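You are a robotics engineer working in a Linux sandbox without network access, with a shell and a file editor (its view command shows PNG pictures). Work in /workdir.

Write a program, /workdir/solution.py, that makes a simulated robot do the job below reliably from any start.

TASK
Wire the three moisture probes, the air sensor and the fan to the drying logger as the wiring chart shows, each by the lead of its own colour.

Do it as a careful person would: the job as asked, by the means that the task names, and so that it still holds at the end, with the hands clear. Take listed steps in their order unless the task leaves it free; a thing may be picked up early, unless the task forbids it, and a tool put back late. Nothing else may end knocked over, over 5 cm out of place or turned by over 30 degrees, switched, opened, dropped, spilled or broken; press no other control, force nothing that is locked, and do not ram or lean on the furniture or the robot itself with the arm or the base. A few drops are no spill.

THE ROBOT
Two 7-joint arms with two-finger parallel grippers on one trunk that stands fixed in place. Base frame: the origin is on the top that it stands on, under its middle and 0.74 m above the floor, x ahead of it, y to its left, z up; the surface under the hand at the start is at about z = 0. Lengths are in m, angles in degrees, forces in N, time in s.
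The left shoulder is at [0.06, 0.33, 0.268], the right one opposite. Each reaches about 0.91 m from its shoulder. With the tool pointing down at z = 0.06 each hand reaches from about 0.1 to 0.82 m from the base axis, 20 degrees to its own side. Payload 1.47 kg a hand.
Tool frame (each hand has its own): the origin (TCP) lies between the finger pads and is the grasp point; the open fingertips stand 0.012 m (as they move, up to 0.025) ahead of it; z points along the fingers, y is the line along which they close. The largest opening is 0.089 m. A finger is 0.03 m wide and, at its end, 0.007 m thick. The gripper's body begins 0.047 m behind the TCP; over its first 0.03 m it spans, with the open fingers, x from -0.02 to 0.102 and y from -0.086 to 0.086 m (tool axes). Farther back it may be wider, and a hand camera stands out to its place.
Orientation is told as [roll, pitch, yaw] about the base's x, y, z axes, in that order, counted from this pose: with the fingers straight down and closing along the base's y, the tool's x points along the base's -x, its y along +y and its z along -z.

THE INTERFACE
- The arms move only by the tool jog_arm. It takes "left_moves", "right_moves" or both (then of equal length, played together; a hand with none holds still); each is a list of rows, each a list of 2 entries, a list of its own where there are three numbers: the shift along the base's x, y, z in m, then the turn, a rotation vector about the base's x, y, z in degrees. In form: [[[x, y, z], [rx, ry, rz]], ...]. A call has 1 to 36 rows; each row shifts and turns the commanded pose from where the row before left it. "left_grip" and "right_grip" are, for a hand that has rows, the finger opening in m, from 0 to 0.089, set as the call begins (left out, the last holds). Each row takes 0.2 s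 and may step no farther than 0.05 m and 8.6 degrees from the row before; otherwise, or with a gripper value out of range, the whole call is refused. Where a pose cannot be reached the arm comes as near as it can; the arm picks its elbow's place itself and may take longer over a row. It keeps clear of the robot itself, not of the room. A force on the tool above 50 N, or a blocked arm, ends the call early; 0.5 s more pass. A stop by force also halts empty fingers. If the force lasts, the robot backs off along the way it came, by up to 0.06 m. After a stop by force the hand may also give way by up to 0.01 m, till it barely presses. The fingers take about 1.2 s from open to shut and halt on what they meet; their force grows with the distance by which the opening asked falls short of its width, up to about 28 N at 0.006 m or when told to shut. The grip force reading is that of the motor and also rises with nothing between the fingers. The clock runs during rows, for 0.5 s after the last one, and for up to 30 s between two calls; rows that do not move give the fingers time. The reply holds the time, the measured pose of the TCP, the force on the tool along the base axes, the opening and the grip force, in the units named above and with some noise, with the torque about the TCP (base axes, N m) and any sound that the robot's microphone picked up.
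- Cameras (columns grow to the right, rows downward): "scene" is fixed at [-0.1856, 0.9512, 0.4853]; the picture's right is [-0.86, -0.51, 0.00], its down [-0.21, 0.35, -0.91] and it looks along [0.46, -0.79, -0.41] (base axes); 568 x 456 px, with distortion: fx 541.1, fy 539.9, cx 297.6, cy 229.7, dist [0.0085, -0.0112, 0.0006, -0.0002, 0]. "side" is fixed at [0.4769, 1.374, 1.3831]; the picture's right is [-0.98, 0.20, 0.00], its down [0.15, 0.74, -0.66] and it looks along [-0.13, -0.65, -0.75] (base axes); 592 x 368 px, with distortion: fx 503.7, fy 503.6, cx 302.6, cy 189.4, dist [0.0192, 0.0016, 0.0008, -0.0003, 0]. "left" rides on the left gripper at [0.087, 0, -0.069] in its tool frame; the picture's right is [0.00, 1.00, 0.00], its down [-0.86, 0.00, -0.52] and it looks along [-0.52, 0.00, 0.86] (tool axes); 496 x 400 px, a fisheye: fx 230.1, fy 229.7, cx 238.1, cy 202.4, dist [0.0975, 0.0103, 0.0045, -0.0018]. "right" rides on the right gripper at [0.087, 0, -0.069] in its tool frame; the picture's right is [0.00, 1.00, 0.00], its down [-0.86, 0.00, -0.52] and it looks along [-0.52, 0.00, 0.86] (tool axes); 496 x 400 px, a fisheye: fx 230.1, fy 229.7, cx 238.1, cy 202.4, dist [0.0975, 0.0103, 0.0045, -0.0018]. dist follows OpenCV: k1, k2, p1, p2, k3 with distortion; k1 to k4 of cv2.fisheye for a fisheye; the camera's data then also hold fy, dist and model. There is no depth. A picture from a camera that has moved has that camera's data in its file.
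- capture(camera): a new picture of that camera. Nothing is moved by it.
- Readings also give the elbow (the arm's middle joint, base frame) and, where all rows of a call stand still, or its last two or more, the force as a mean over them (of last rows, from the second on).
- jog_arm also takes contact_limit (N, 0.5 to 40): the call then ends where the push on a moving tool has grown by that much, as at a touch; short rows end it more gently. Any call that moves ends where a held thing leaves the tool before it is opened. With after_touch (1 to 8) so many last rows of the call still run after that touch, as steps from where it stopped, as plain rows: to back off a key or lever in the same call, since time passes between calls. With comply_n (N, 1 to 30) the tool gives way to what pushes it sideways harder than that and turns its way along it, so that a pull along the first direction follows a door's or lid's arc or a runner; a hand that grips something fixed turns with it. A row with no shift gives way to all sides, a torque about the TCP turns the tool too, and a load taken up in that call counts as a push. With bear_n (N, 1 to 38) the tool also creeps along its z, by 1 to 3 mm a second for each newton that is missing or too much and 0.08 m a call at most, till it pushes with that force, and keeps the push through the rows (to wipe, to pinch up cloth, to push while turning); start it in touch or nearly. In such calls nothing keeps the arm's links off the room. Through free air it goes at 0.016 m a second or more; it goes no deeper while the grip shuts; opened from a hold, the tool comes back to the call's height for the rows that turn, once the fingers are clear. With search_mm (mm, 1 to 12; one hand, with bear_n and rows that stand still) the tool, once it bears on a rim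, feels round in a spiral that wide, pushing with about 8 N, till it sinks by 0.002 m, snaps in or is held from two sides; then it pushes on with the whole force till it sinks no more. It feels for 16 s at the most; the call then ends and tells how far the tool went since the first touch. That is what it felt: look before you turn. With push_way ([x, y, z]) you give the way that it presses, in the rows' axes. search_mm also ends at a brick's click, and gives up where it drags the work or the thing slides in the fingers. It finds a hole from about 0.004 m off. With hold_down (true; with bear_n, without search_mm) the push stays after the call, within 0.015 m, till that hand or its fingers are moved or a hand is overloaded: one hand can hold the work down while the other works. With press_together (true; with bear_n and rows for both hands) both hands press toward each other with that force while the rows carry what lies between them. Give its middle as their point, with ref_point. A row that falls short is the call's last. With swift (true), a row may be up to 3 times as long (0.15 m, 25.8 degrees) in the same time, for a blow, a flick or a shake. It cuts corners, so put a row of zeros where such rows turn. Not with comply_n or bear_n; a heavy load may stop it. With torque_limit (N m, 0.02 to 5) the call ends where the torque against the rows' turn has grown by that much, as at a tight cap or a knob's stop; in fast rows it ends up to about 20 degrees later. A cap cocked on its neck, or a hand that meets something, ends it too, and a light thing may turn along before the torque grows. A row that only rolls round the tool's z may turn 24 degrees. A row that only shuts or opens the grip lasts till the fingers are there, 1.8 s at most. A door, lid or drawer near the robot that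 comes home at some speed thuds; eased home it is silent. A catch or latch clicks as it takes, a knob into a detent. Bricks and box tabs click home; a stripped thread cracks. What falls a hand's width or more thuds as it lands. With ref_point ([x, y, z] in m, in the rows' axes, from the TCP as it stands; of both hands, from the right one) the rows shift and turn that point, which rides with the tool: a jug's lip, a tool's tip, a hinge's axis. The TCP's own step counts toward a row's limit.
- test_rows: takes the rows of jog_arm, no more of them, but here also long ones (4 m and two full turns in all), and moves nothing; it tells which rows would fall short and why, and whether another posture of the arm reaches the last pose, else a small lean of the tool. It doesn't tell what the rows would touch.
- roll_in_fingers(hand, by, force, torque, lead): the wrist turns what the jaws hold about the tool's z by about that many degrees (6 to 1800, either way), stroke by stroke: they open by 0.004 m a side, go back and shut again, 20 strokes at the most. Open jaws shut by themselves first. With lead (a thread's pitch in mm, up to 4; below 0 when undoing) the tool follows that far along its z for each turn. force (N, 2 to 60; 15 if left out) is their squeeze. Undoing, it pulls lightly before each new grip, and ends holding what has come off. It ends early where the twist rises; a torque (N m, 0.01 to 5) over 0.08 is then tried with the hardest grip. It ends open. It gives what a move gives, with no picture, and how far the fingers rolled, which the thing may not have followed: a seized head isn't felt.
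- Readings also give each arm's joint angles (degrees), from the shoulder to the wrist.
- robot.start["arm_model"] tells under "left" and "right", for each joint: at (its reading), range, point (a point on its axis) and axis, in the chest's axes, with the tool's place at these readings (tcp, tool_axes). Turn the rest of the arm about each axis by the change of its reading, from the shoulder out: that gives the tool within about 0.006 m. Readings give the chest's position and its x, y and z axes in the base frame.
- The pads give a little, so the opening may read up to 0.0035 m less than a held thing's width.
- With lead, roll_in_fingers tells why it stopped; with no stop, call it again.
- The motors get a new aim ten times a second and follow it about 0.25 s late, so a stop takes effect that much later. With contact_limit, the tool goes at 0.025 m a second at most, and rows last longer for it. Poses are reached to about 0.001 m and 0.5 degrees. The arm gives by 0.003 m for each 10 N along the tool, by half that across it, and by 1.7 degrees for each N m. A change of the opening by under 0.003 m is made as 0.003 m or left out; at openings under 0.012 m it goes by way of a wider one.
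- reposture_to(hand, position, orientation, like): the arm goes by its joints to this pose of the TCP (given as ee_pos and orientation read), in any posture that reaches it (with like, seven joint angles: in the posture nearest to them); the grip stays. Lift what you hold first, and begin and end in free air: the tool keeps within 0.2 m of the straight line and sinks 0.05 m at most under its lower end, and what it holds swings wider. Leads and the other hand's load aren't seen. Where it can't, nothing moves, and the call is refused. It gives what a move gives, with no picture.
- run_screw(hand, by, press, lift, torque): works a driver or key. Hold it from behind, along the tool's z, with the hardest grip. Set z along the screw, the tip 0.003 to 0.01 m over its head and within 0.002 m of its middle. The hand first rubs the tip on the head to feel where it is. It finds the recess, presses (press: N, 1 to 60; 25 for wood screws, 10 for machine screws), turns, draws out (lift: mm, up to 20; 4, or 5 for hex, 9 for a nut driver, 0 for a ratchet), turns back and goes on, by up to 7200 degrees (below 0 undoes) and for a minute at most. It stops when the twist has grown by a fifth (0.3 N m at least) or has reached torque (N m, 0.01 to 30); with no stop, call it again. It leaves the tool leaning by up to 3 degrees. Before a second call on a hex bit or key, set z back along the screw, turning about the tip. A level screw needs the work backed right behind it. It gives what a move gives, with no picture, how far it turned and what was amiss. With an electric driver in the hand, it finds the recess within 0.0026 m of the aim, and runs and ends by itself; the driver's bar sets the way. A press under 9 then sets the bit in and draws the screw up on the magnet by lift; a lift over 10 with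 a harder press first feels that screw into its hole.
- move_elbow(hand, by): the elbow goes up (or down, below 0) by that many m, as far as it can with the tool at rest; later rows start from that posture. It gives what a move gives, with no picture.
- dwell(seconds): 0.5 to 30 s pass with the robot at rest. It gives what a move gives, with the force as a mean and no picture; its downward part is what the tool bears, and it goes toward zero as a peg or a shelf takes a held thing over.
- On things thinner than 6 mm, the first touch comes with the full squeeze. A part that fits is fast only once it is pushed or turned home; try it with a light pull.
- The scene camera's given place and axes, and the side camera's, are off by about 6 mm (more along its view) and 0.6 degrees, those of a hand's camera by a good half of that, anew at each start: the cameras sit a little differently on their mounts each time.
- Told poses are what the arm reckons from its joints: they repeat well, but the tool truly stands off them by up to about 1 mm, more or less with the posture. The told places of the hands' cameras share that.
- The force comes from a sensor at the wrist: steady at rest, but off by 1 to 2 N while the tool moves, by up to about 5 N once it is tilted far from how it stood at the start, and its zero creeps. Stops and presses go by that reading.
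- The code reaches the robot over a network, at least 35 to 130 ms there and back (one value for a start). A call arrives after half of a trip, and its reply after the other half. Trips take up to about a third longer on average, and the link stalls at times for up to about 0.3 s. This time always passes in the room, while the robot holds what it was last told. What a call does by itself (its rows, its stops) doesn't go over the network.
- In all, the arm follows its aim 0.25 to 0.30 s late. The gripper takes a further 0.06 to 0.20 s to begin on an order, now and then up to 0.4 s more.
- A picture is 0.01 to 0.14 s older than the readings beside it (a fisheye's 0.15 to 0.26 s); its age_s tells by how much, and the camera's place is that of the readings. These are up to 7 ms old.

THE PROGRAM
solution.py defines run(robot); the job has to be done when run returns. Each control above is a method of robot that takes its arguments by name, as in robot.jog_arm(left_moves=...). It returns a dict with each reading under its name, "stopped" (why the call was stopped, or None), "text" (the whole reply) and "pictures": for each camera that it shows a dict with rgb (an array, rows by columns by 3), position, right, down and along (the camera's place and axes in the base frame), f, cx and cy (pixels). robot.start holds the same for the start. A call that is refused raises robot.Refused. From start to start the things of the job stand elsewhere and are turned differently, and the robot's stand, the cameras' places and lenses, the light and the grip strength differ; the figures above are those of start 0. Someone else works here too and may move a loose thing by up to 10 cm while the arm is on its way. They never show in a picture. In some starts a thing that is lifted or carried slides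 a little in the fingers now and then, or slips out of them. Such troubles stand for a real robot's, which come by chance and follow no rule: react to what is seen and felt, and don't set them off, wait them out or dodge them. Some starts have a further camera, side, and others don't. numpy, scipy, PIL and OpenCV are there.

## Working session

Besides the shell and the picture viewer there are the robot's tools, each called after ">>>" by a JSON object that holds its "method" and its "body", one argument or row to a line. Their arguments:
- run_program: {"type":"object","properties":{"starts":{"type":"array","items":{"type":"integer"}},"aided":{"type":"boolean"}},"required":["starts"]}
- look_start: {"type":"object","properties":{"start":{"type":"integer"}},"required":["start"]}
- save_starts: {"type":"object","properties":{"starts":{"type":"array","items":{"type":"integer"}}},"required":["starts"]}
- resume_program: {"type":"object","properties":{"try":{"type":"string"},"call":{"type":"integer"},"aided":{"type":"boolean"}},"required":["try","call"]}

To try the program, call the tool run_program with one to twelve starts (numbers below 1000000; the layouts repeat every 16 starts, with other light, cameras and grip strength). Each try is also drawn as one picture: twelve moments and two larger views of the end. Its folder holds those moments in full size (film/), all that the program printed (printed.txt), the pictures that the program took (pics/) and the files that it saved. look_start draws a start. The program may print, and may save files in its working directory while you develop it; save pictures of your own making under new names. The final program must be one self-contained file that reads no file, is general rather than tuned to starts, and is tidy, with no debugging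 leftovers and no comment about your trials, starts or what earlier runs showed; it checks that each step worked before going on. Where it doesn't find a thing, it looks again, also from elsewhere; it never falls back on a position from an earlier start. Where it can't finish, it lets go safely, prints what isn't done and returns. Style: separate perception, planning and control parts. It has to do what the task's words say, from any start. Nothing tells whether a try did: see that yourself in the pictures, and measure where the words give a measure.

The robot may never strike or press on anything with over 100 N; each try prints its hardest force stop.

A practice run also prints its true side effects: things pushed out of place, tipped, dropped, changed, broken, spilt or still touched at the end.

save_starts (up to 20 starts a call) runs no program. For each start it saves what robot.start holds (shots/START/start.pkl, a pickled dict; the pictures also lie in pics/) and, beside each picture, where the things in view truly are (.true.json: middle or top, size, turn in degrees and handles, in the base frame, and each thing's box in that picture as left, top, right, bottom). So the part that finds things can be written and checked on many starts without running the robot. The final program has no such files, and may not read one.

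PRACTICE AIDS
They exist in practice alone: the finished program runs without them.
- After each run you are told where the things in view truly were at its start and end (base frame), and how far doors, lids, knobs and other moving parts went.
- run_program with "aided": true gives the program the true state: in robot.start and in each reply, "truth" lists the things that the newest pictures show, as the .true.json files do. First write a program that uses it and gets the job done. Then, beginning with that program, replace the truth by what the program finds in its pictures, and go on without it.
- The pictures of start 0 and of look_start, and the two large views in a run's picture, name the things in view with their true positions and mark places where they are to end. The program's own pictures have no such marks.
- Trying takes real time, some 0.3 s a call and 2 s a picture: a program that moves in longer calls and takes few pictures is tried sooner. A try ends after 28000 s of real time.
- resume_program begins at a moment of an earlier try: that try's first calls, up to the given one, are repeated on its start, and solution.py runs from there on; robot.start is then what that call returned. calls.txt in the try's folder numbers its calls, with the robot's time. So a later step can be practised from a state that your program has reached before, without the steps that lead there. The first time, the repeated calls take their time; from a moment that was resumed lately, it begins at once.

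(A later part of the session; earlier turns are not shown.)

```bash
cd /workdir && cat src/kinem.py src/plan.py
```

```text
# ----------------------------------------------------------------------------
# Geometry and kinematics
# ----------------------------------------------------------------------------
FINGERS_DOWN = np.diag([-1.0, 1.0, -1.0])
UP = np.array([0.0, 0.0, 1.0])
WRIST_TO_TCP = 0.247


def from_angles(roll, pitch, yaw):
    return Rotation.from_euler("xyz", [roll, pitch, yaw], degrees=True).as_matrix() @ FINGERS_DOWN


def to_angles(axes):
    return Rotation.from_matrix(axes @ FINGERS_DOWN).as_euler("xyz", degrees=True)


def turn_between(start, end):
    """Rotation vector (degrees, base axes) that takes one set of axes to another."""
    return Rotation.from_matrix(end @ start.T).as_rotvec(degrees=True)


def turned(vector_deg):
    return Rotation.from_rotvec(vector_deg, degrees=True).as_matrix()


def heading(yaw):
    return np.array([math.cos(math.radians(yaw)), math.sin(math.radians(yaw)), 0.0])


def wrap(angle):
    return (angle + 180.0) % 360.0 - 180.0


@dataclass
class Pose:
    p: np.ndarray
    R: np.ndarray

    def shifted(self, by):
        return Pose(self.p + np.asarray(by, float), self.R)

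    def at_height(self, z):
        return Pose(np.array([self.p[0], self.p[1], z]), self.R)

    def raised_to(self, z):
        return self.at_height(max(z, self.p[2]))

    def towards(self, other, share):
        return Pose(self.p + share * (other.p - self.p), turned(share * turn_between(self.R, other.R)) @ self.R)

    def swung(self, pivot, turn):
        return Pose(pivot + turned(turn) @ (self.p - pivot), turned(turn) @ self.R)

    def place(self, points):
        return np.asarray(points) @ self.R.T + self.p


def tool_pose(position, yaw=0.0, lean=0.0):
    """Fingers down, the camera behind the heading `yaw`, the hand leaning back by `lean`."""
    return Pose(np.array(position, float), from_angles(0.0, -lean, yaw))


def subdivide(corners, step=0.04, turn=8.0):
    """Poses along the straight legs between the corners, without the first corner."""
    poses = []
    for a, b in zip(corners, corners[1:]):
        n = max(1, math.ceil(np.linalg.norm(b.p - a.p) / step), math.ceil(np.linalg.norm(turn_between(a.R, b.R)) / turn))
        poses += [a.towards(b, k / n) for k in range(1, n + 1)]
    return poses


def distances(points, start, end):
    """From points to the line between start and end."""
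    share = np.clip((points - start) @ (end - start) / np.sum((end - start) ** 2), 0.0, 1.0)
    return np.linalg.norm(points - start - share[..., None] * (end - start), axis=-1)


class Chain:
    """One arm's joints. Angles are in radians; the methods work on many postures at once."""

    def __init__(self, start, side):
        model = start["arm_model"][side]
        chest, axes = np.array(start["chest position"]), np.array(start["chest axes"])
        self.rest = np.radians(model["at"])
        self.low, self.high = np.radians(model["range"]).T
        self.points = np.array(model["point"]) @ axes + chest
        self.axes = np.array(model["axis"]) @ axes
        self.axes /= np.linalg.norm(self.axes, axis=1, keepdims=True)
        self.tcp = np.array(model["tcp"]) @ axes + chest
        self.tool = (np.array(model["tool_axes"]) @ axes).T
        self.cross = np.cross(np.eye(3), self.axes[:, None, :])
        self.shoulder = self.points[0]
        other = self.shoulder * [1, -1, 1]
        self.poles = [(self.shoulder * [1, 1, 0], self.shoulder + 0.03 * UP), (other * [1, 1, 0], other),  # the columns
                      (other, other + [0.05, 0.09 * np.sign(other[1]), 0.29]),  # the parked arm
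                      (np.array([-0.1, 0.0, 0.0]), np.array([-0.2, 0.0, 0.9]))]  # the mast
        self.seeds = np.random.default_rng(0).uniform(-1, 1, (160, 7)) * [1.8, 0.8, 1.4, 0.8, 3.0, 1.2, 3.0]
        self.seeds[:, 3] += 2.2

    def forward(self, q):
        n = len(q)
        R, t = np.tile(np.eye(3), (n, 1, 1)), np.zeros((n, 3))
        points, axes = np.empty((n, 7, 3)), np.empty((n, 7, 3))
        for i, K in enumerate(self.cross):
            points[:, i], axes[:, i] = R @ self.points[i] + t, R @ self.axes[i]
            angle = (q[:, i] - self.rest[i])[:, None, None]
            R = R @ (np.eye(3) + np.sin(angle) * K + (1 - np.cos(angle)) * (K @ K))
            t = points[:, i] - R @ self.points[i]
        return R @ self.tcp + t, R @ self.tool, points, axes

    def solve(self, position, orientation, q, rounds=25):
        """The postures next to q that reach the pose(s), and which of them do."""
        margin = math.radians(5.0)
        q = np.clip(q, self.low + margin, self.high - margin)
        for k in range(rounds + 1):
            p, R, points, axes = self.forward(q)
            twist = Rotation.from_matrix(orientation @ R.transpose(0, 2, 1)).as_rotvec()
            error = np.hstack([position - p, 0.3 * twist])
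            size = np.linalg.norm(error, axis=1)
            if k == rounds or size.max() < 1e-4:
                return q, size < 5e-4
            J = np.concatenate([np.cross(axes, p[:, None] - points), 0.3 * axes], axis=2)
            step = (J @ np.linalg.solve(J.transpose(0, 2, 1) @ J + 1e-4 * np.eye(6), error[..., None]))[..., 0]
            step *= np.minimum(1.0, 0.5 / (np.abs(step).max(axis=1, keepdims=True) + 1e-9))
            q = np.clip(q + step, self.low + margin, self.high - margin)

    def awkwardness(self, q):
        """Grows as the elbow sinks, a joint nears its stop, the wrist straightens or the arm nears the robot itself."""
        p, R, points, _ = self.forward(q)
        room = np.degrees(np.minimum(q - self.low, self.high - q))
        comfort = np.array([50.0, 25.0, 50.0, 12.0, 20.0, 20.0, 25.0])
        stops = (np.clip(1 - room / comfort, 0, 1) ** 2).sum(axis=1)
        elbow = np.clip(self.shoulder[2] + 0.29 - points[:, 3, 2], 0, None)
        forearm = np.stack([points[:, 3], points[:, 4], p - WRIST_TO_TCP * R[:, :, 2]])
        crowding = np.clip(0.225 - np.min([distances(forearm, *pole) for pole in self.poles], axis=(0, 1)), 0, None) / 0.045
        straight = np.clip(1 - np.abs(q[:, 5]) / 0.3, 0, 1)
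        return 2.0 * stops + 6.0 * elbow + 0.6 * straight + crowding ** 2 + 0.1 * q[:, 2] ** 2 + 0.2 * (q[:, 5] < 0)

    def eased(self, pose, q, stride):
        """Each posture swivelled by at most `stride` to wherever it is least awkward."""
        p, _, points, axes = self.forward(q)
        swivel = np.linalg.svd(np.concatenate([np.cross(axes, p[:, None] - points), axes], axis=2))[0][:, :, 6]
        tries, reached = self.solve(pose.p, pose.R, np.vstack([q, q + stride * swivel, q - stride * swivel]), 4)
        cost = np.where(reached, self.awkwardness(tries), np.inf).reshape(3, -1)
        cost[1:] += 0.1 * stride
        best, each = cost.argmin(axis=0), np.arange(len(q))
        return tries.reshape(3, -1, 7)[best, each], cost[best, each]

    def postures(self, pose):
        """Distinct postures for a pose."""
        q, reached = self.solve(pose.p, pose.R, self.seeds, 30)
        q = q[reached]
        for stride in (0.4, 0.2) if len(q) else ():
            q = self.eased(pose, q, stride)[0]
        return q[np.unique(np.round(q / 0.35), axis=0, return_index=True)[1]]

    def track(self, poses, q):
        """From one of the postures q at poses[0], the least awkward smooth run through all: (run, cost)."""
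        if not len(q):
            return None, np.inf
        runs, worst = q[:, None], self.awkwardness(q)
        total = worst.copy()
        for pose in poses[1:]:
            q, cost = self.eased(pose, self.solve(pose.p, pose.R, runs[:, -1], 6)[0], 0.15)
            jump = np.abs(q - runs[:, -1]).max(axis=1)
            keep = np.isfinite(cost) & (jump < 0.6)
            if not keep.any():
                return None, np.inf
            runs = np.concatenate([runs, q[:, None]], axis=1)[keep]
            worst, total = np.maximum(worst, cost)[keep], (total + cost + jump)[keep]
        score = 0.5 * worst + 0.5 * total / len(poses)
        return runs[score.argmin()], score.min()

    def route(self, poses):
        """The best smooth run through the poses, with a free choice of the first posture: (run, cost)."""
        ahead, cost = self.track(poses, self.postures(poses[0]))
        if cost < 0.6:
            return ahead, cost
        back, back_cost = self.track(poses[::-1], self.postures(poses[-1]))
        return (back[::-1], back_cost) if back_cost < cost else (ahead, cost)


# ----------------------------------------------------------------------------
# Planning: the hand's shape and its paths
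# ----------------------------------------------------------------------------
FINGERTIP, FINGER_HALF_WIDTH = 0.025, 0.015
FINGER_GAP = 0.004  # from the fingers' front edge to the front of the plug's body
LEANS = (0.0, 14.0, 22.0, 30.0)
OPENING = 0.026
HOVER, TRAVEL_HEIGHT, HANG_HEIGHT = 0.12, 0.22, 0.68
COLUMN_LANE = 0.27  # base x at which a hand passes the columns and has room to turn
STAND_OFF = 0.02  # of a pin's tip from its socket
LEAD_REACH = 0.33  # how far apart a lead's plugs may be without drawing on it
LOOP_FREE = 0.13  # how far apart they must be for the cable not to curl under one of them


def hand_outline():
    """Points on the slightly open hand, in the tool frame."""
    half = OPENING / 2
    blocks = [((-0.015, 0.015), half + 0.008, (0.0, 0.024)), ((-0.015, 0.015), half + 0.035, (-0.045, -0.015)),
              ((-0.022, 0.022), 0.06, (-0.077, -0.047)), ((-0.037, 0.037), 0.06, (-0.17, -0.12, -0.077)),
              ((-0.056, -0.033), 0.03, (-0.118, -0.082)), ((0.05, 0.08, 0.112), 0.04, (-0.10, -0.066))]
    return np.array([(x, y, z) for xs, side, zs in blocks for x in xs for z in zs for y in np.linspace(-side, side, 7)])


HAND = hand_outline()


def hand_clear(bench, poses, plugs=True, margin=0.003):
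    return not bench.occupied(np.array([pose.place(HAND) for pose in poses]), margin, plugs).any()


def finger_front(lean):
    return FINGERTIP * math.sin(math.radians(lean)) + FINGER_HALF_WIDTH * math.cos(math.radians(lean))


def hand_on_plug(centre, yaw, lean):
    """The tool's pose round a level plug, as it takes one that lies on the table with 1 mm to spare."""
    drop = FINGERTIP * math.cos(math.radians(lean)) + FINGER_HALF_WIDTH * math.sin(math.radians(lean))
    along = BODY_LENGTH / 2 - FINGER_GAP - finger_front(lean)
    return tool_pose(centre + along * heading(yaw) + (drop + 0.001 - BODY_RADIUS) * UP, yaw, lean)


def hand_at_socket(row, socket, depth, lean):
    """The tool's pose when the tip of the held plug is `depth` inside the socket."""
    return hand_on_plug(socket.mouth + (depth - PIN_LENGTH[socket.lead] - BODY_LENGTH / 2) * row.ahead, row.yaw, lean)


def hand_behind_plug(row, socket, lean):
    """The pose of hand_at_socket for no depth, lowered till the fingers' front corners meet the back of the body."""
    corner = 2 * FINGER_HALF_WIDTH * math.sin(math.radians(lean)) + 0.001 - BODY_RADIUS
    return hand_at_socket(row, socket, 0.0, lean).shifted(-max(0.0, corner + 0.002) * UP)


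def least_lean(bench, plug=None, socket=None, short_by=0.0):
    """The smallest lean at which the hand has room at the plug and at the socket."""
    for lean in LEANS:
        if plug and not hand_clear(bench, [hand_on_plug(plug.centre, plug.yaw, lean)]):
            continue
        if socket and not hand_clear(bench, [hand_at_socket(bench.row, socket, PIN_LENGTH[socket.lead] - short_by, lean)], plugs=False):
            continue
        return lean
    return None


def round_columns(start, end):
    """Corners from one pose to another that keep the hand's camera off the arms' columns."""
    if abs(start.p[1] - end.p[1]) < 0.08:
        return [start, end]
    detour = [pose.shifted([COLUMN_LANE - pose.p[0], 0.0, 0.0]) for pose in (start, end) if pose.p[0] < COLUMN_LANE - 0.02]
    return [start, *detour, end]


def level_carry(bench, start, end):
    """Corners from a grasp to above an end pose: low on a short way, and on a long one with the cable lifted."""
    for height in (HOVER, TRAVEL_HEIGHT)[int(np.linalg.norm((end.p - start.p)[:2]) > 0.14):]:
        corners = [start.raised_to(HOVER), *round_columns(start.raised_to(height), end.at_height(height)), end.at_height(HOVER)]
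        if hand_clear(bench, subdivide(corners, 0.02)):
            return corners
    return None


def hanging_carry(bench, start, landing, end, lean):
    """Corners that lift a whole lead, lay its other plug at `landing` and come down above an end pose."""
    row = bench.row
    (ahead, left, _), (to_ahead, to_left, _) = row.local([start.p, landing])
    stages = [(np.clip(ahead - 0.03, -0.16, -0.1), left, 0.30, lean), (-0.13, left, HANG_HEIGHT, 60.0),
              (to_ahead + 0.04, to_left, HANG_HEIGHT, 60.0), (to_ahead + 0.04, to_left, 0.55, 45.0),
              (to_ahead - 0.08, to_left, 0.40, 20.0)]
    corners = [start.at_height(HOVER), *(tool_pose(row.point(*stage[:3]), row.yaw, stage[3]) for stage in stages), end.at_height(HOVER)]
    return corners if hand_clear(bench, subdivide(corners)) else None


# ----------------------------------------------------------------------------
# Planning: what to do next
# ----------------------------------------------------------------------------
@dataclass(eq=False)
class Move:
    """One grasp and what follows it."""
    kind: str  # "plug in", "press" (home), "unplug", "shift" (a plug), "stow" (a whole lead) or "tow" (by the cable)
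    colour: str
    grasp: Pose
    lean: float
    path: list  # corners from above the grasp to where the hand's work begins
    cost: float
    plug: Plug = None
    socket: Socket = None
    arm: object = None


class Planner:
    """Weighs every move that the table allows. `tried` holds the moves made so far."""

    def __init__(self, table, arms, tried):
        self.table, self.bench, self.row = table, table.bench, table.bench.row
        self.arms, self.tried = arms, tried
        self.spans = {colour: sorted(self.bench.left_of(socket.mouth) for socket in self.bench.ends(colour)) for colour in COLOURS}
        self.wired = tuple(colour for colour in COLOURS if len(self.seated(colour)) == 2)
        self.within_reach = {colour: [(plug, lean) for plug in self.loose(colour) if (lean := least_lean(self.bench, plug)) is not None]
                             for colour in COLOURS}

    def seated(self, colour):
        return [socket for socket in self.bench.ends(colour) if socket.state != "empty"]

    def loose(self, colour):
        return self.table.plugs.get(colour, [])[:2 - len(self.seated(colour))]

    def clear_places(self, near, anchors=(), leaving=None, beside=0.0):
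        """The best few places for a plug: free, near a point, in a hand's room and within the lead's reach of the anchors."""
        places, litter = self.table.litter(leaving)
        ahead = self.row.local(places)[:, 0]
        cost = 15.0 * litter + 1.5 * np.linalg.norm(places - near, axis=1) + 4.0 * np.abs(ahead + 0.125)
        cost[(ahead > -0.095) | (ahead < -0.21)] = np.inf
        for anchor in anchors:
            cost[(np.linalg.norm(places - anchor, axis=1) > LEAD_REACH) | (np.abs((places - anchor) @ self.row.left) < beside)] = np.inf
        for column in self.bench.columns:
            cost += 25.0 * np.clip(0.26 - np.linalg.norm(places[:, :2] - column[:2], axis=1), 0.0, None)
        best = []
        while len(best) < 3 and np.isfinite(cost.min()):
            best.append((places[cost.argmin()], cost.min()))
            cost[np.linalg.norm(places - best[-1][0], axis=1) < 0.08] = np.inf
        return best

    def depth(self, plug, earlier=()):
        """How deep a loose plug lies among cables, once the earlier leads are plugged in as well."""
        ahead, left, _ = self.row.local(plug.centre)
        return plug.clutter + any(low - 0.03 < left < high + 0.03 or math.hypot(ahead, min(abs(left - low), abs(left - high))) < 0.09
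                                  for low, high in map(self.spans.get, self.wired + earlier))

    def burial(self, order):
        """How hard the leads would be to take up in this order."""
        cost = 0.0
        for k, colour in enumerate(order):
            depths = [self.depth(plug, order[:k]) for plug, _ in self.within_reach[colour]] or [k / 2]
            cost += 3.0 * min(depths) + (max(depths) if len(depths) == 2 else 0.0)
        return cost

    def urgencies(self):
        """For each open lead, what it costs the whole job to plug it in first, and to stow it first."""
        leads, costs = self.bench.open_leads(), {}
        for colour in leads:
            orders = list(itertools.permutations(set(leads) - {colour}))
            costs[colour] = np.array([min(self.burial((colour, *order)) for order in orders),
                                      min(map(self.burial, orders)) + self.burial((colour,)) + 1.5])
        least = np.min(list(costs.values()))
        return {colour: (-15.0, np.inf) if self.seated(colour) else 5.0 * (cost - least) for colour, cost in costs.items()}

    def plug_ins(self, plug):
        partners = [other for other in self.loose(plug.colour) if other is not plug]
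        for socket, far_socket in itertools.permutations(self.bench.ends(plug.colour)):
            lean = least_lean(self.bench, plug, socket)
            if socket.state != "empty" or lean is None:
                continue
            grasp, ready = hand_on_plug(plug.centre, plug.yaw, lean), hand_at_socket(self.row, socket, -STAND_OFF, lean)
            ways = []
            if far_socket.state != "empty":
                ways.append((level_carry(self.bench, grasp, ready), 1.5 * plug.clutter))
            else:
                for landing, litter in self.clear_places(far_socket.mouth, [socket.mouth], plug.colour, LOOP_FREE):
                    ways.append((hanging_carry(self.bench, grasp, landing, ready, lean), 0.5 * litter + 1.5 * self.depth(plug)))
                if partners and np.linalg.norm(partners[0].centre - socket.mouth) < LEAD_REACH:
                    ways.append((level_carry(self.bench, grasp, ready), 3.5 + 1.5 * self.depth(plug)))
            for path, cost in ways:
                if path:
                    cost += 0.3 * np.linalg.norm(socket.mouth - plug.centre) + lean / 100
                    yield Move("plug in", plug.colour, grasp, lean, path + [ready], cost, plug, socket)

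    def stows(self, plug, lean):
        """Ways to lay a whole lead at a free end of the table, where the other leads will not bury it."""
        bench, grasp = self.bench, hand_on_plug(plug.centre, plug.yaw, lean)
        places, litter = self.table.litter(plug.colour)
        taken = [bench.left_of(other.centre) for colour in self.table.plugs if colour != plug.colour for other in self.loose(colour)]
        taken += itertools.chain(*self.spans.values())
        for edge, side in ((max(taken), 1), (min(taken), -1)):
            spots = [np.linalg.norm(places - self.row.point(-0.08, edge + side * gap, 0.0), axis=1).argmin() for gap in (0.09, 0.18)]
            landing, place = places[spots]
            down = hand_on_plug(place, self.row.yaw, lean)
            path = hanging_carry(bench, grasp, landing, down, lean)
            if path and np.linalg.norm(place - landing) > 0.06:
                way_back = min(abs(bench.left_of(place) - left) for left in self.spans[plug.colour])
                cost = 8.0 * litter[spots].sum() + 12.0 * max(0.0, way_back - 0.22) + 1.5 * self.depth(plug)
                yield Move("stow", plug.colour, grasp, lean, path + [down], cost, plug)

    def layings(self, colour, start, lean):
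        """Ways from a pose to lay a held plug on a clear place, near by or near its socket: (corners, cost)."""
        target = min((socket.mouth for socket in self.bench.ends(colour) if socket.state == "empty"),
                     key=lambda mouth: np.linalg.norm(mouth - start.p))
        anchors = [socket.mouth for socket in self.seated(colour)]
        for near in (start.p * [1, 1, 0], target):
            for place, litter in self.clear_places(near, anchors):
                down = hand_on_plug(place, self.row.yaw, lean)
                path = level_carry(self.bench, start, down)
                if path and hand_clear(self.bench, [down]):
                    yield path + [down], 0.5 * litter + 2.0 * np.linalg.norm(place - target)

    def laying_places(self, arm, move):
        """Where an arm can lay the plug that it holds, the best place first."""
        options = [(cost + arm.chain.track([arm.aim] + subdivide([arm.aim, *path], 0.06, 12.0), arm.joints[None])[1], path[-1])
                   for path, cost in self.layings(move.colour, arm.aim, move.lean)]
        return [place for cost, place in sorted(options, key=lambda option: option[0]) if np.isfinite(cost)]

    def shifts(self, plug, lean):
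        grasp = hand_on_plug(plug.centre, plug.yaw, lean)
        for path, cost in self.layings(plug.colour, grasp, lean):
            yield Move("shift", plug.colour, grasp, lean, path, 2.8 + cost + 4.0 * (plug.clutter == COVERED), plug)

    def unpluggings(self, socket):
        """Ways to take a lead out again, so as to lift it by that end."""
        lean = least_lean(self.bench, socket=socket)
        if lean is not None:
            grasp, out = (hand_at_socket(self.row, socket, depth, lean) for depth in (PIN_LENGTH[socket.lead], -STAND_OFF))
            for place, litter in self.clear_places(socket.mouth, [socket.mouth]):
                down = hand_on_plug(place, self.row.yaw, lean)
                path = level_carry(self.bench, out, down)
                if path and hand_clear(self.bench, [down]):
                    yield Move("unplug", socket.lead, grasp, lean, [out, *path, down], 4.5 + 0.5 * litter, socket=socket)

    def tows(self, colour):
        plugs, anchors = self.loose(colour), [socket.mouth for socket in self.seated(colour)]
        options = []
        for spot, yaw in self.table.cable_spots(colour):
            if plugs:
                hanging = min(np.linalg.norm(plug.centre - spot) for plug in plugs) + 0.05
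                cost = 6.0 * abs(hanging - 0.12)
            else:
                hanging, cost = 0.22, -self.row.local(spot)[0]
            cost += sum(8.0 * max(0.0, 0.2 - np.linalg.norm(anchor - spot)) for anchor in anchors)
            for facing in (yaw, yaw + 180.0):
                grasp = tool_pose([spot[0], spot[1], FINGERTIP + 0.0005], facing)
                if hanging > 0.085 and hand_clear(self.bench, [grasp]):
                    options.append((cost + abs(wrap(facing - self.row.yaw)) / 120, grasp, min(hanging, 0.24)))
        chosen = []
        for cost, grasp, hanging in sorted(options, key=lambda option: option[0]):
            if len(chosen) < 6 and all(np.linalg.norm(grasp.p - other.p) > 0.025 for other in chosen):
                chosen.append(grasp)
                for place, litter in self.clear_places(grasp.p, anchors, colour)[:2]:
                    over, behind = (Pose(place + along * self.row.ahead, grasp.R) for along in (0.03, -0.06))
                    path = [pose.at_height(height) for pose, height in
                            ((grasp, hanging + 0.07), (over, hanging + 0.07), (over, hanging + 0.03), (behind, 0.04))]
                    if hand_clear(self.bench, subdivide(path)):
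                        yield Move("tow", colour, grasp, 0.0, path, 6.0 + cost + 0.3 * litter)

    def presses(self, socket):
        lean = least_lean(self.bench, socket=socket, short_by=BODY_LENGTH - FINGER_GAP)
        if lean is not None:
            behind = hand_behind_plug(self.row, socket, lean).shifted(-BODY_LENGTH * self.row.ahead)
            yield Move("press", socket.lead, behind, lean, [behind.at_height(HOVER), behind], 0.0, socket=socket)

    def moves(self, colour):
        seated = self.seated(colour)
        for socket in seated:
            if socket.state == "partly":
                yield from self.presses(socket)
            elif len(seated) == 1:
                yield from self.unpluggings(socket)
        for plug, lean in self.within_reach[colour]:
            yield from self.shifts(plug, lean)
            if plug.clutter != COVERED:
                yield from self.plug_ins(plug)
                yield from self.stows(plug, lean)
        if len(seated) < 2:
            yield from self.tows(colour)

    def cost_with(self, move, arm):
        """A move's cost with one arm, short of the arm's postures."""
        across = max(-arm.outward * pose.p[1] for pose in move.path)
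        cost = move.cost + (max(0.0, across) / 0.25) ** 2 if across < 0.36 else np.inf
        for old in self.tried:
            if (old.kind, old.colour) == (move.kind, move.colour):
                same_arm, same_place = old.arm is arm, np.linalg.norm(old.grasp.p - move.grasp.p) < 0.02
                cost += 0.3 + 0.6 * (same_arm and old.socket is move.socket) + same_place * (2.5 if same_arm else 1.5)
        return cost

    def best_move(self):
        options = []
        for colour, (plugging, stowing) in self.urgencies().items():
            options += [((stowing if move.kind == "stow" else plugging) + self.cost_with(move, arm), move, arm)
                        for move in self.moves(colour) for arm in self.arms]
        best, least, weighed = None, np.inf, 0
        for cost, move, arm in sorted(options, key=lambda option: option[0]):
            if cost + 0.3 >= least or (best and weighed >= 14):
                break
            weighed += 1
            hover = move.grasp.at_height(HOVER)
            cost += arm.chain.route([hover] + subdivide([hover, move.grasp, *move.path], 0.06, 12.0))[1]
            if cost < least:
                best, least = replace(move, arm=arm), cost
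        return best
```

```bash
cd /workdir && cat src/see1.py src/see2.py
```

```text
# ----------------------------------------------------------------------------
# Perception: cameras
# ----------------------------------------------------------------------------
FINGERTIP_ROW = 24  # pixels below the picture's centre at which the fingers begin
PALM_ROW = 140


class View:
    """A hand camera's picture. `mount` corrects the told place (m) and axes (degrees), in camera axes."""

    def __init__(self, picture, side, opening, mount):
        self.rgb = np.asarray(picture["rgb"], np.float32)
        self.side, self.opening = side, opening
        self.told_place = np.array(picture["position"], float)
        self.told_axes = Rotation.from_matrix(np.array([picture["right"], picture["down"], picture["along"]]).T).as_matrix()
        self.focal = np.array([picture["f"], picture["fy"]], float)
        self.centre = np.array([picture["cx"], picture["cy"]], float)
        self.lens = np.array(picture["dist"], float)
        self.remount(mount)

    def remount(self, mount):
        self.place = self.told_place + self.told_axes @ mount[:3]
        self.axes = self.told_axes @ turned(mount[3:])

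    def project(self, points):
        local = (np.asarray(points) - self.place) @ self.axes
        across = np.hypot(local[..., 0], local[..., 1]) + 1e-12
        angle = np.arctan2(across, local[..., 2])
        radius = angle * np.polyval([*self.lens[::-1], 1.0], angle ** 2)
        return local[..., :2] * (radius / across)[..., None] * self.focal + self.centre

    def rays(self, pixels):
        flat = (np.asarray(pixels, float) - self.centre) / self.focal
        radius = np.linalg.norm(flat, axis=-1) + 1e-12
        angle = radius
        for _ in range(12):
            angle = radius / np.polyval([*self.lens[::-1], 1.0], angle ** 2)
        return np.concatenate([flat * (np.sin(angle) / radius)[..., None], np.cos(angle)[..., None]], -1) @ self.axes.T

    def onto(self, pixels, point, normal=UP):
        rays = self.rays(pixels)
        return self.place + rays * (((point - self.place) @ normal) / (rays @ normal))[..., None]

    def shows(self, pixels):
        """Which pixels lie in the picture and are not taken up by the gripper."""
        u, v = np.moveaxis(pixels - self.centre, -1, 0)
        inside = (pixels >= 2).all(-1) & (pixels[..., 0] < self.rgb.shape[1] - 3) & (np.hypot(u, v) < 1.15 * self.focal[0])
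        between_fingers = (np.abs(u) < 900 * self.opening - 4) & (v < PALM_ROW)
        return inside & ((v < FINGERTIP_ROW) | between_fingers)

    def sample(self, points):
        """The colours at a grid of points, and which of the points are in sight."""
        pixels = self.project(points).astype(np.float32)
        return cv2.remap(self.rgb, pixels[..., 0], pixels[..., 1], cv2.INTER_LINEAR), self.shows(pixels)


def grid(origin, across, down, columns, rows):
    return origin + np.asarray(columns)[None, :, None] * across + np.asarray(rows)[:, None, None] * down


def disc(radius):
    return cv2.getStructuringElement(cv2.MORPH_ELLIPSE, (2 * radius + 1, 2 * radius + 1))


# ----------------------------------------------------------------------------
# Perception: the devices and their sockets
# ----------------------------------------------------------------------------
COLOURS = ("red", "blue", "yellow", "white", "black")
SOCKET_HEIGHT = 0.045
CHART_LEAN = math.radians(22.0)


@dataclass
class Row:
    """The line of the devices' front faces; `ahead` points into the sockets."""
    origin: np.ndarray
    yaw: float

    @property
    def ahead(self):
        return heading(self.yaw)

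    @property
    def left(self):
        return heading(self.yaw + 90.0)

    def local(self, points):
        return (np.asarray(points) - self.origin) @ np.array([self.ahead, self.left, UP]).T

    def point(self, ahead, left, height):
        return self.origin + ahead * self.ahead + left * self.left + height * UP


def hole_marks(view, ahead):
    """Pixels of the round dark marks that have a socket's size on a face across `ahead`."""
    value = cv2.GaussianBlur(view.rgb.max(axis=2), (0, 0), 0.7) + 4.0
    darkness = 1.0 - value / cv2.morphologyEx(value, cv2.MORPH_CLOSE, disc(9))
    labels = ndimage.label(darkness > 0.3)[0]
    marks = []
    for index, box in enumerate(ndimage.find_objects(labels), 1):
        weight = np.where(labels[box] == index, darkness[box], 0.0)
        if not 8 <= np.count_nonzero(weight) <= 300 or weight.max() < 0.42:
            continue
        weight = np.clip(weight - 0.5 * weight.max(), 0.0, None)
        rows, columns = np.nonzero(weight)
        pixels = np.column_stack([columns + box[1].start, rows + box[0].start]).astype(float)
        mark = np.average(pixels, axis=0, weights=weight[rows, columns])
        ray = view.rays(mark)
        if len(pixels) < 6 or ray[2] > -0.2 or ray @ ahead < 0.4 or not view.shows(mark + [0, 5]):
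            continue
        middle = view.onto(mark, SOCKET_HEIGHT * UP)
        radii = 2 * np.sqrt(np.linalg.eigvalsh(np.cov(view.onto(pixels, middle, ahead).T, bias=True))[1:])
        angles = np.linspace(0, 2 * np.pi, 16, endpoint=False)[None, :, None]
        ring = view.sample(middle + 0.008 * (np.cos(angles) * np.cross(UP, ahead) + np.sin(angles) * UP))[0].max(axis=2)
        if 0.002 < radii[0] and radii[1] < min(0.0052, 1.6 * radii[0]) and ring.min() > 0.72 * ring.max():
            marks.append(mark)
    return marks


def fit_row(points):
    """The line across the robot's front on which most of the points lie, and which of them do."""
    best = np.zeros(len(points), bool)
    for yaw in np.arange(-20.0, 20.1, 0.5):
        depth = points @ heading(yaw)
        near = np.abs(depth[:, None] - depth) < 0.007
        if near.sum(axis=1).max() > best.sum():
            best = near[near.sum(axis=1).argmax()]
    slope, x = np.polyfit(points[best, 1], points[best, 0], 1)
    return Row(np.array([x, 0.0, 0.0]), -math.degrees(math.atan(slope))), best


def locate_holes(views):
    """Sockets seen in several views, from left to right, and both cameras' mounts, fitted together."""
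    sightings = [(view, mark) for view in views for mark in hole_marks(view, heading(0.0))]
    if len(sightings) < 6:
        return np.empty((0, 3)), {}
    points = np.array([view.onto(mark, SOCKET_HEIGHT * UP) for view, mark in sightings])
    row, on_row = fit_row(points)
    along = row.local(points)[:, 1]
    order = [i for i in np.argsort(-along) if on_row[i]]
    groups = [g for g in np.split(order, np.flatnonzero(np.diff(along[order]) < -0.012) + 1) if len(g) > 1]
    seen = [(sightings[i], hole) for hole, group in enumerate(groups) for i in group]
    sides = sorted({view.side for view in views})

    def unpack(x):
        return dict(zip(sides, x[:6 * len(sides)].reshape(-1, 6))), x[6 * len(sides):].reshape(-1, 3)

    def misfit(x):
        mounts, holes = unpack(x)
        for view in views:
            view.remount(mounts[view.side])
        slips = [(view.project(holes[hole]) - mark) / 0.4 for (view, mark), hole in seen]
        priors = [mount / [0.003, 0.003, 0.006, 0.35, 0.35, 0.35] for mount in mounts.values()]
        line = holes[:, 0] - np.polyval(np.polyfit(holes[:, 1], holes[:, 0], 1), holes[:, 1])
        return np.concatenate([*slips, *priors, line / 0.0007, (holes[:, 2] - SOCKET_HEIGHT) / 0.0007])

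    if len(groups) < 3:
        return np.empty((0, 3)), {}
    first = np.concatenate([np.zeros(6 * len(sides)), *(points[group].mean(axis=0) for group in groups)])
    best = least_squares(misfit, first, loss="soft_l1", x_scale="jac", max_nfev=25).x
    misfit(best)
    mounts, holes = unpack(best)
    return holes, mounts


@dataclass(eq=False)
class Socket:
    mouth: np.ndarray
    device: str
    label: np.ndarray = None
    lead: str = None
    state: str = "empty"  # "empty", "partly" or "home"


def face_patch(views, row, mouth, half_width, low, high):
    """The face round a socket, at 0.5 mm a pixel, from the nearest view that shows it whole."""
    points = grid(mouth, -row.left, UP, np.arange(-half_width, half_width, 0.0005), np.arange(high, low, -0.0005))
    for view in sorted(views, key=lambda view: np.linalg.norm(view.place - mouth) + abs((view.place - mouth) @ row.left)):
        patch, shown = view.sample(points)
        if shown.all():
            return patch
    return None


def name_sockets(views, row, holes):
    """Each hole with its device: "logger" or the device's colour."""
    sockets = []
    for mouth in holes:
        face, lettering = face_patch(views, row, mouth, 0.012, -0.013, -0.007), face_patch(views, row, mouth, 0.021, 0.010, 0.037)
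        if face is None or lettering is None:
            continue
        red, green, blue = np.median(face, axis=(0, 1)) + 5.0
        if red > 1.7 * green:
            device = "red"
        elif blue > 1.7 * red:
            device = "blue"
        elif min(red, green) > 1.5 * blue:
            device = "yellow"
        elif np.count_nonzero(np.linalg.norm(holes - mouth, axis=1) < 0.065) > 1:
            device = "logger"
        else:
            device = "black" if np.median(lettering[..., 1]) < 0.6 * green else "white"
        sockets.append(Socket(mouth, device, glyph(lettering) if device == "logger" else None))
    return [socket for socket in sockets if socket.device != "logger" or socket.label is not None]


def sockets_complete(sockets):
    return sorted(socket.device for socket in sockets) == sorted(COLOURS + ("logger",) * len(COLOURS))


# ----------------------------------------------------------------------------
# Perception: the wiring chart
# ----------------------------------------------------------------------------
def glyph(patch):
    """The dark lettering in the middle of a patch, cut out and scaled to a height of 24 pixels."""
    grey = patch.mean(axis=2)
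    paper, ink = np.percentile(grey, [65, 2])
    darkness = np.clip((paper - grey) / max(paper - ink, 0.2 * paper), 0.0, 1.0)
    labels, count = ndimage.label(darkness > 0.5)
    height = len(grey)
    letters = [index for index, (rows, _) in enumerate(ndimage.find_objects(labels), 1)
               if 0.35 * height < rows.stop - rows.start < 0.95 * height]
    if not letters:
        return None
    cut = darkness[ndimage.find_objects(np.isin(labels, letters).astype(int))[0]]
    return cv2.resize(cut, (max(4, round(24 * cut.shape[1] / cut.shape[0])), 24), interpolation=cv2.INTER_AREA)


def likeness(a, b):
    flat = [cv2.GaussianBlur(cv2.resize(g, (24, 24)), (0, 0), 1.2).ravel() for g in (a, b)]
    return np.corrcoef(*flat)[0, 1] - 0.5 * abs(math.log(a.shape[1] / b.shape[1]))


def terminal_dots(sheet):
    """The evenly spaced column of round dots in which the chart's lines end, from the top down."""
    value = sheet.max(axis=2)
    dark = (value < 0.66 * cv2.morphologyEx(value, cv2.MORPH_CLOSE, disc(15))).astype(np.uint8)
    _, _, stats, middles = cv2.connectedComponentsWithStats(cv2.morphologyEx(dark, cv2.MORPH_OPEN, disc(6)))
    dots = middles[(stats[:, 2:4].max(axis=1) < 30)]
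    best, column = 6.0, None
    for top in dots:
        for bottom in dots:
            drop = bottom - top
            if 120 < drop[1] < 220 and abs(drop[0]) < 0.25 * drop[1]:
                gaps = np.linalg.norm(np.linspace(top, bottom, len(COLOURS))[:, None] - dots, axis=2)
                if gaps.min(axis=1).max() < best:
                    best, column = gaps.min(axis=1).max(), dots[gaps.argmin(axis=1)]
    return column


def line_evidence(patch):
    """How much a stretch of one of the chart's lines looks like each of COLOURS."""
    red, green, blue = np.moveaxis(patch / np.percentile(patch, 80, axis=(0, 1)), -1, 0)
    kinds = [red > 1.6 * np.maximum(green, blue), blue > 1.6 * red, green > 1.5 * blue, np.maximum(red, blue) < 0.42]
    shares = [np.median(kind.sum(axis=0)) for kind in kinds]
    return shares[:3] + [3.0 - max(shares), shares[3]]


def read_chart(view, row, logger):
    """The logger's socket for each lead's colour, or None where the picture doesn't settle it."""
    upward = math.cos(CHART_LEAN) * UP + math.sin(CHART_LEAN) * row.ahead
    middle = row.point(0.23, row.local(view.place)[1], 0.17)
    sheet, shown = view.sample(grid(middle, -row.left, -upward, np.arange(-0.35, 0.35, 0.001), np.arange(-0.2, 0.2, 0.001)))
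    sheet[~shown] = 0.0
    dots = terminal_dots(sheet)
    if dots is None:
        return None
    down = (dots[-1] - dots[0]) / (len(dots) - 1) / 41.0

    def beside(dot, near, far, half_height):
        pixels = grid(dot, np.array([1.0, 0.0]), down, np.arange(near, far), np.arange(-half_height, half_height + 1))
        return cv2.remap(sheet, pixels.astype(np.float32), None, cv2.INTER_LINEAR)

    lines = np.array([line_evidence(beside(dot, -42, -26, 11)) for dot in dots])
    entries = [glyph(beside(dot, 18, 80, 19)) for dot in dots]
    if any(entry is None for entry in entries):
        return None
    matches = np.array([[likeness(entry, socket.label) for socket in logger] for entry in entries])
    colours, targets = lines.argmax(axis=1), matches.argmax(axis=1)
    ranked = np.sort(matches, axis=1)
    if len(set(colours)) < len(dots) or len(set(targets)) < len(dots) or (ranked[:, -1] - ranked[:, -2]).min() < 0.08:
        return None
    return {COLOURS[colour]: logger[target] for colour, target in zip(colours, targets)}
```

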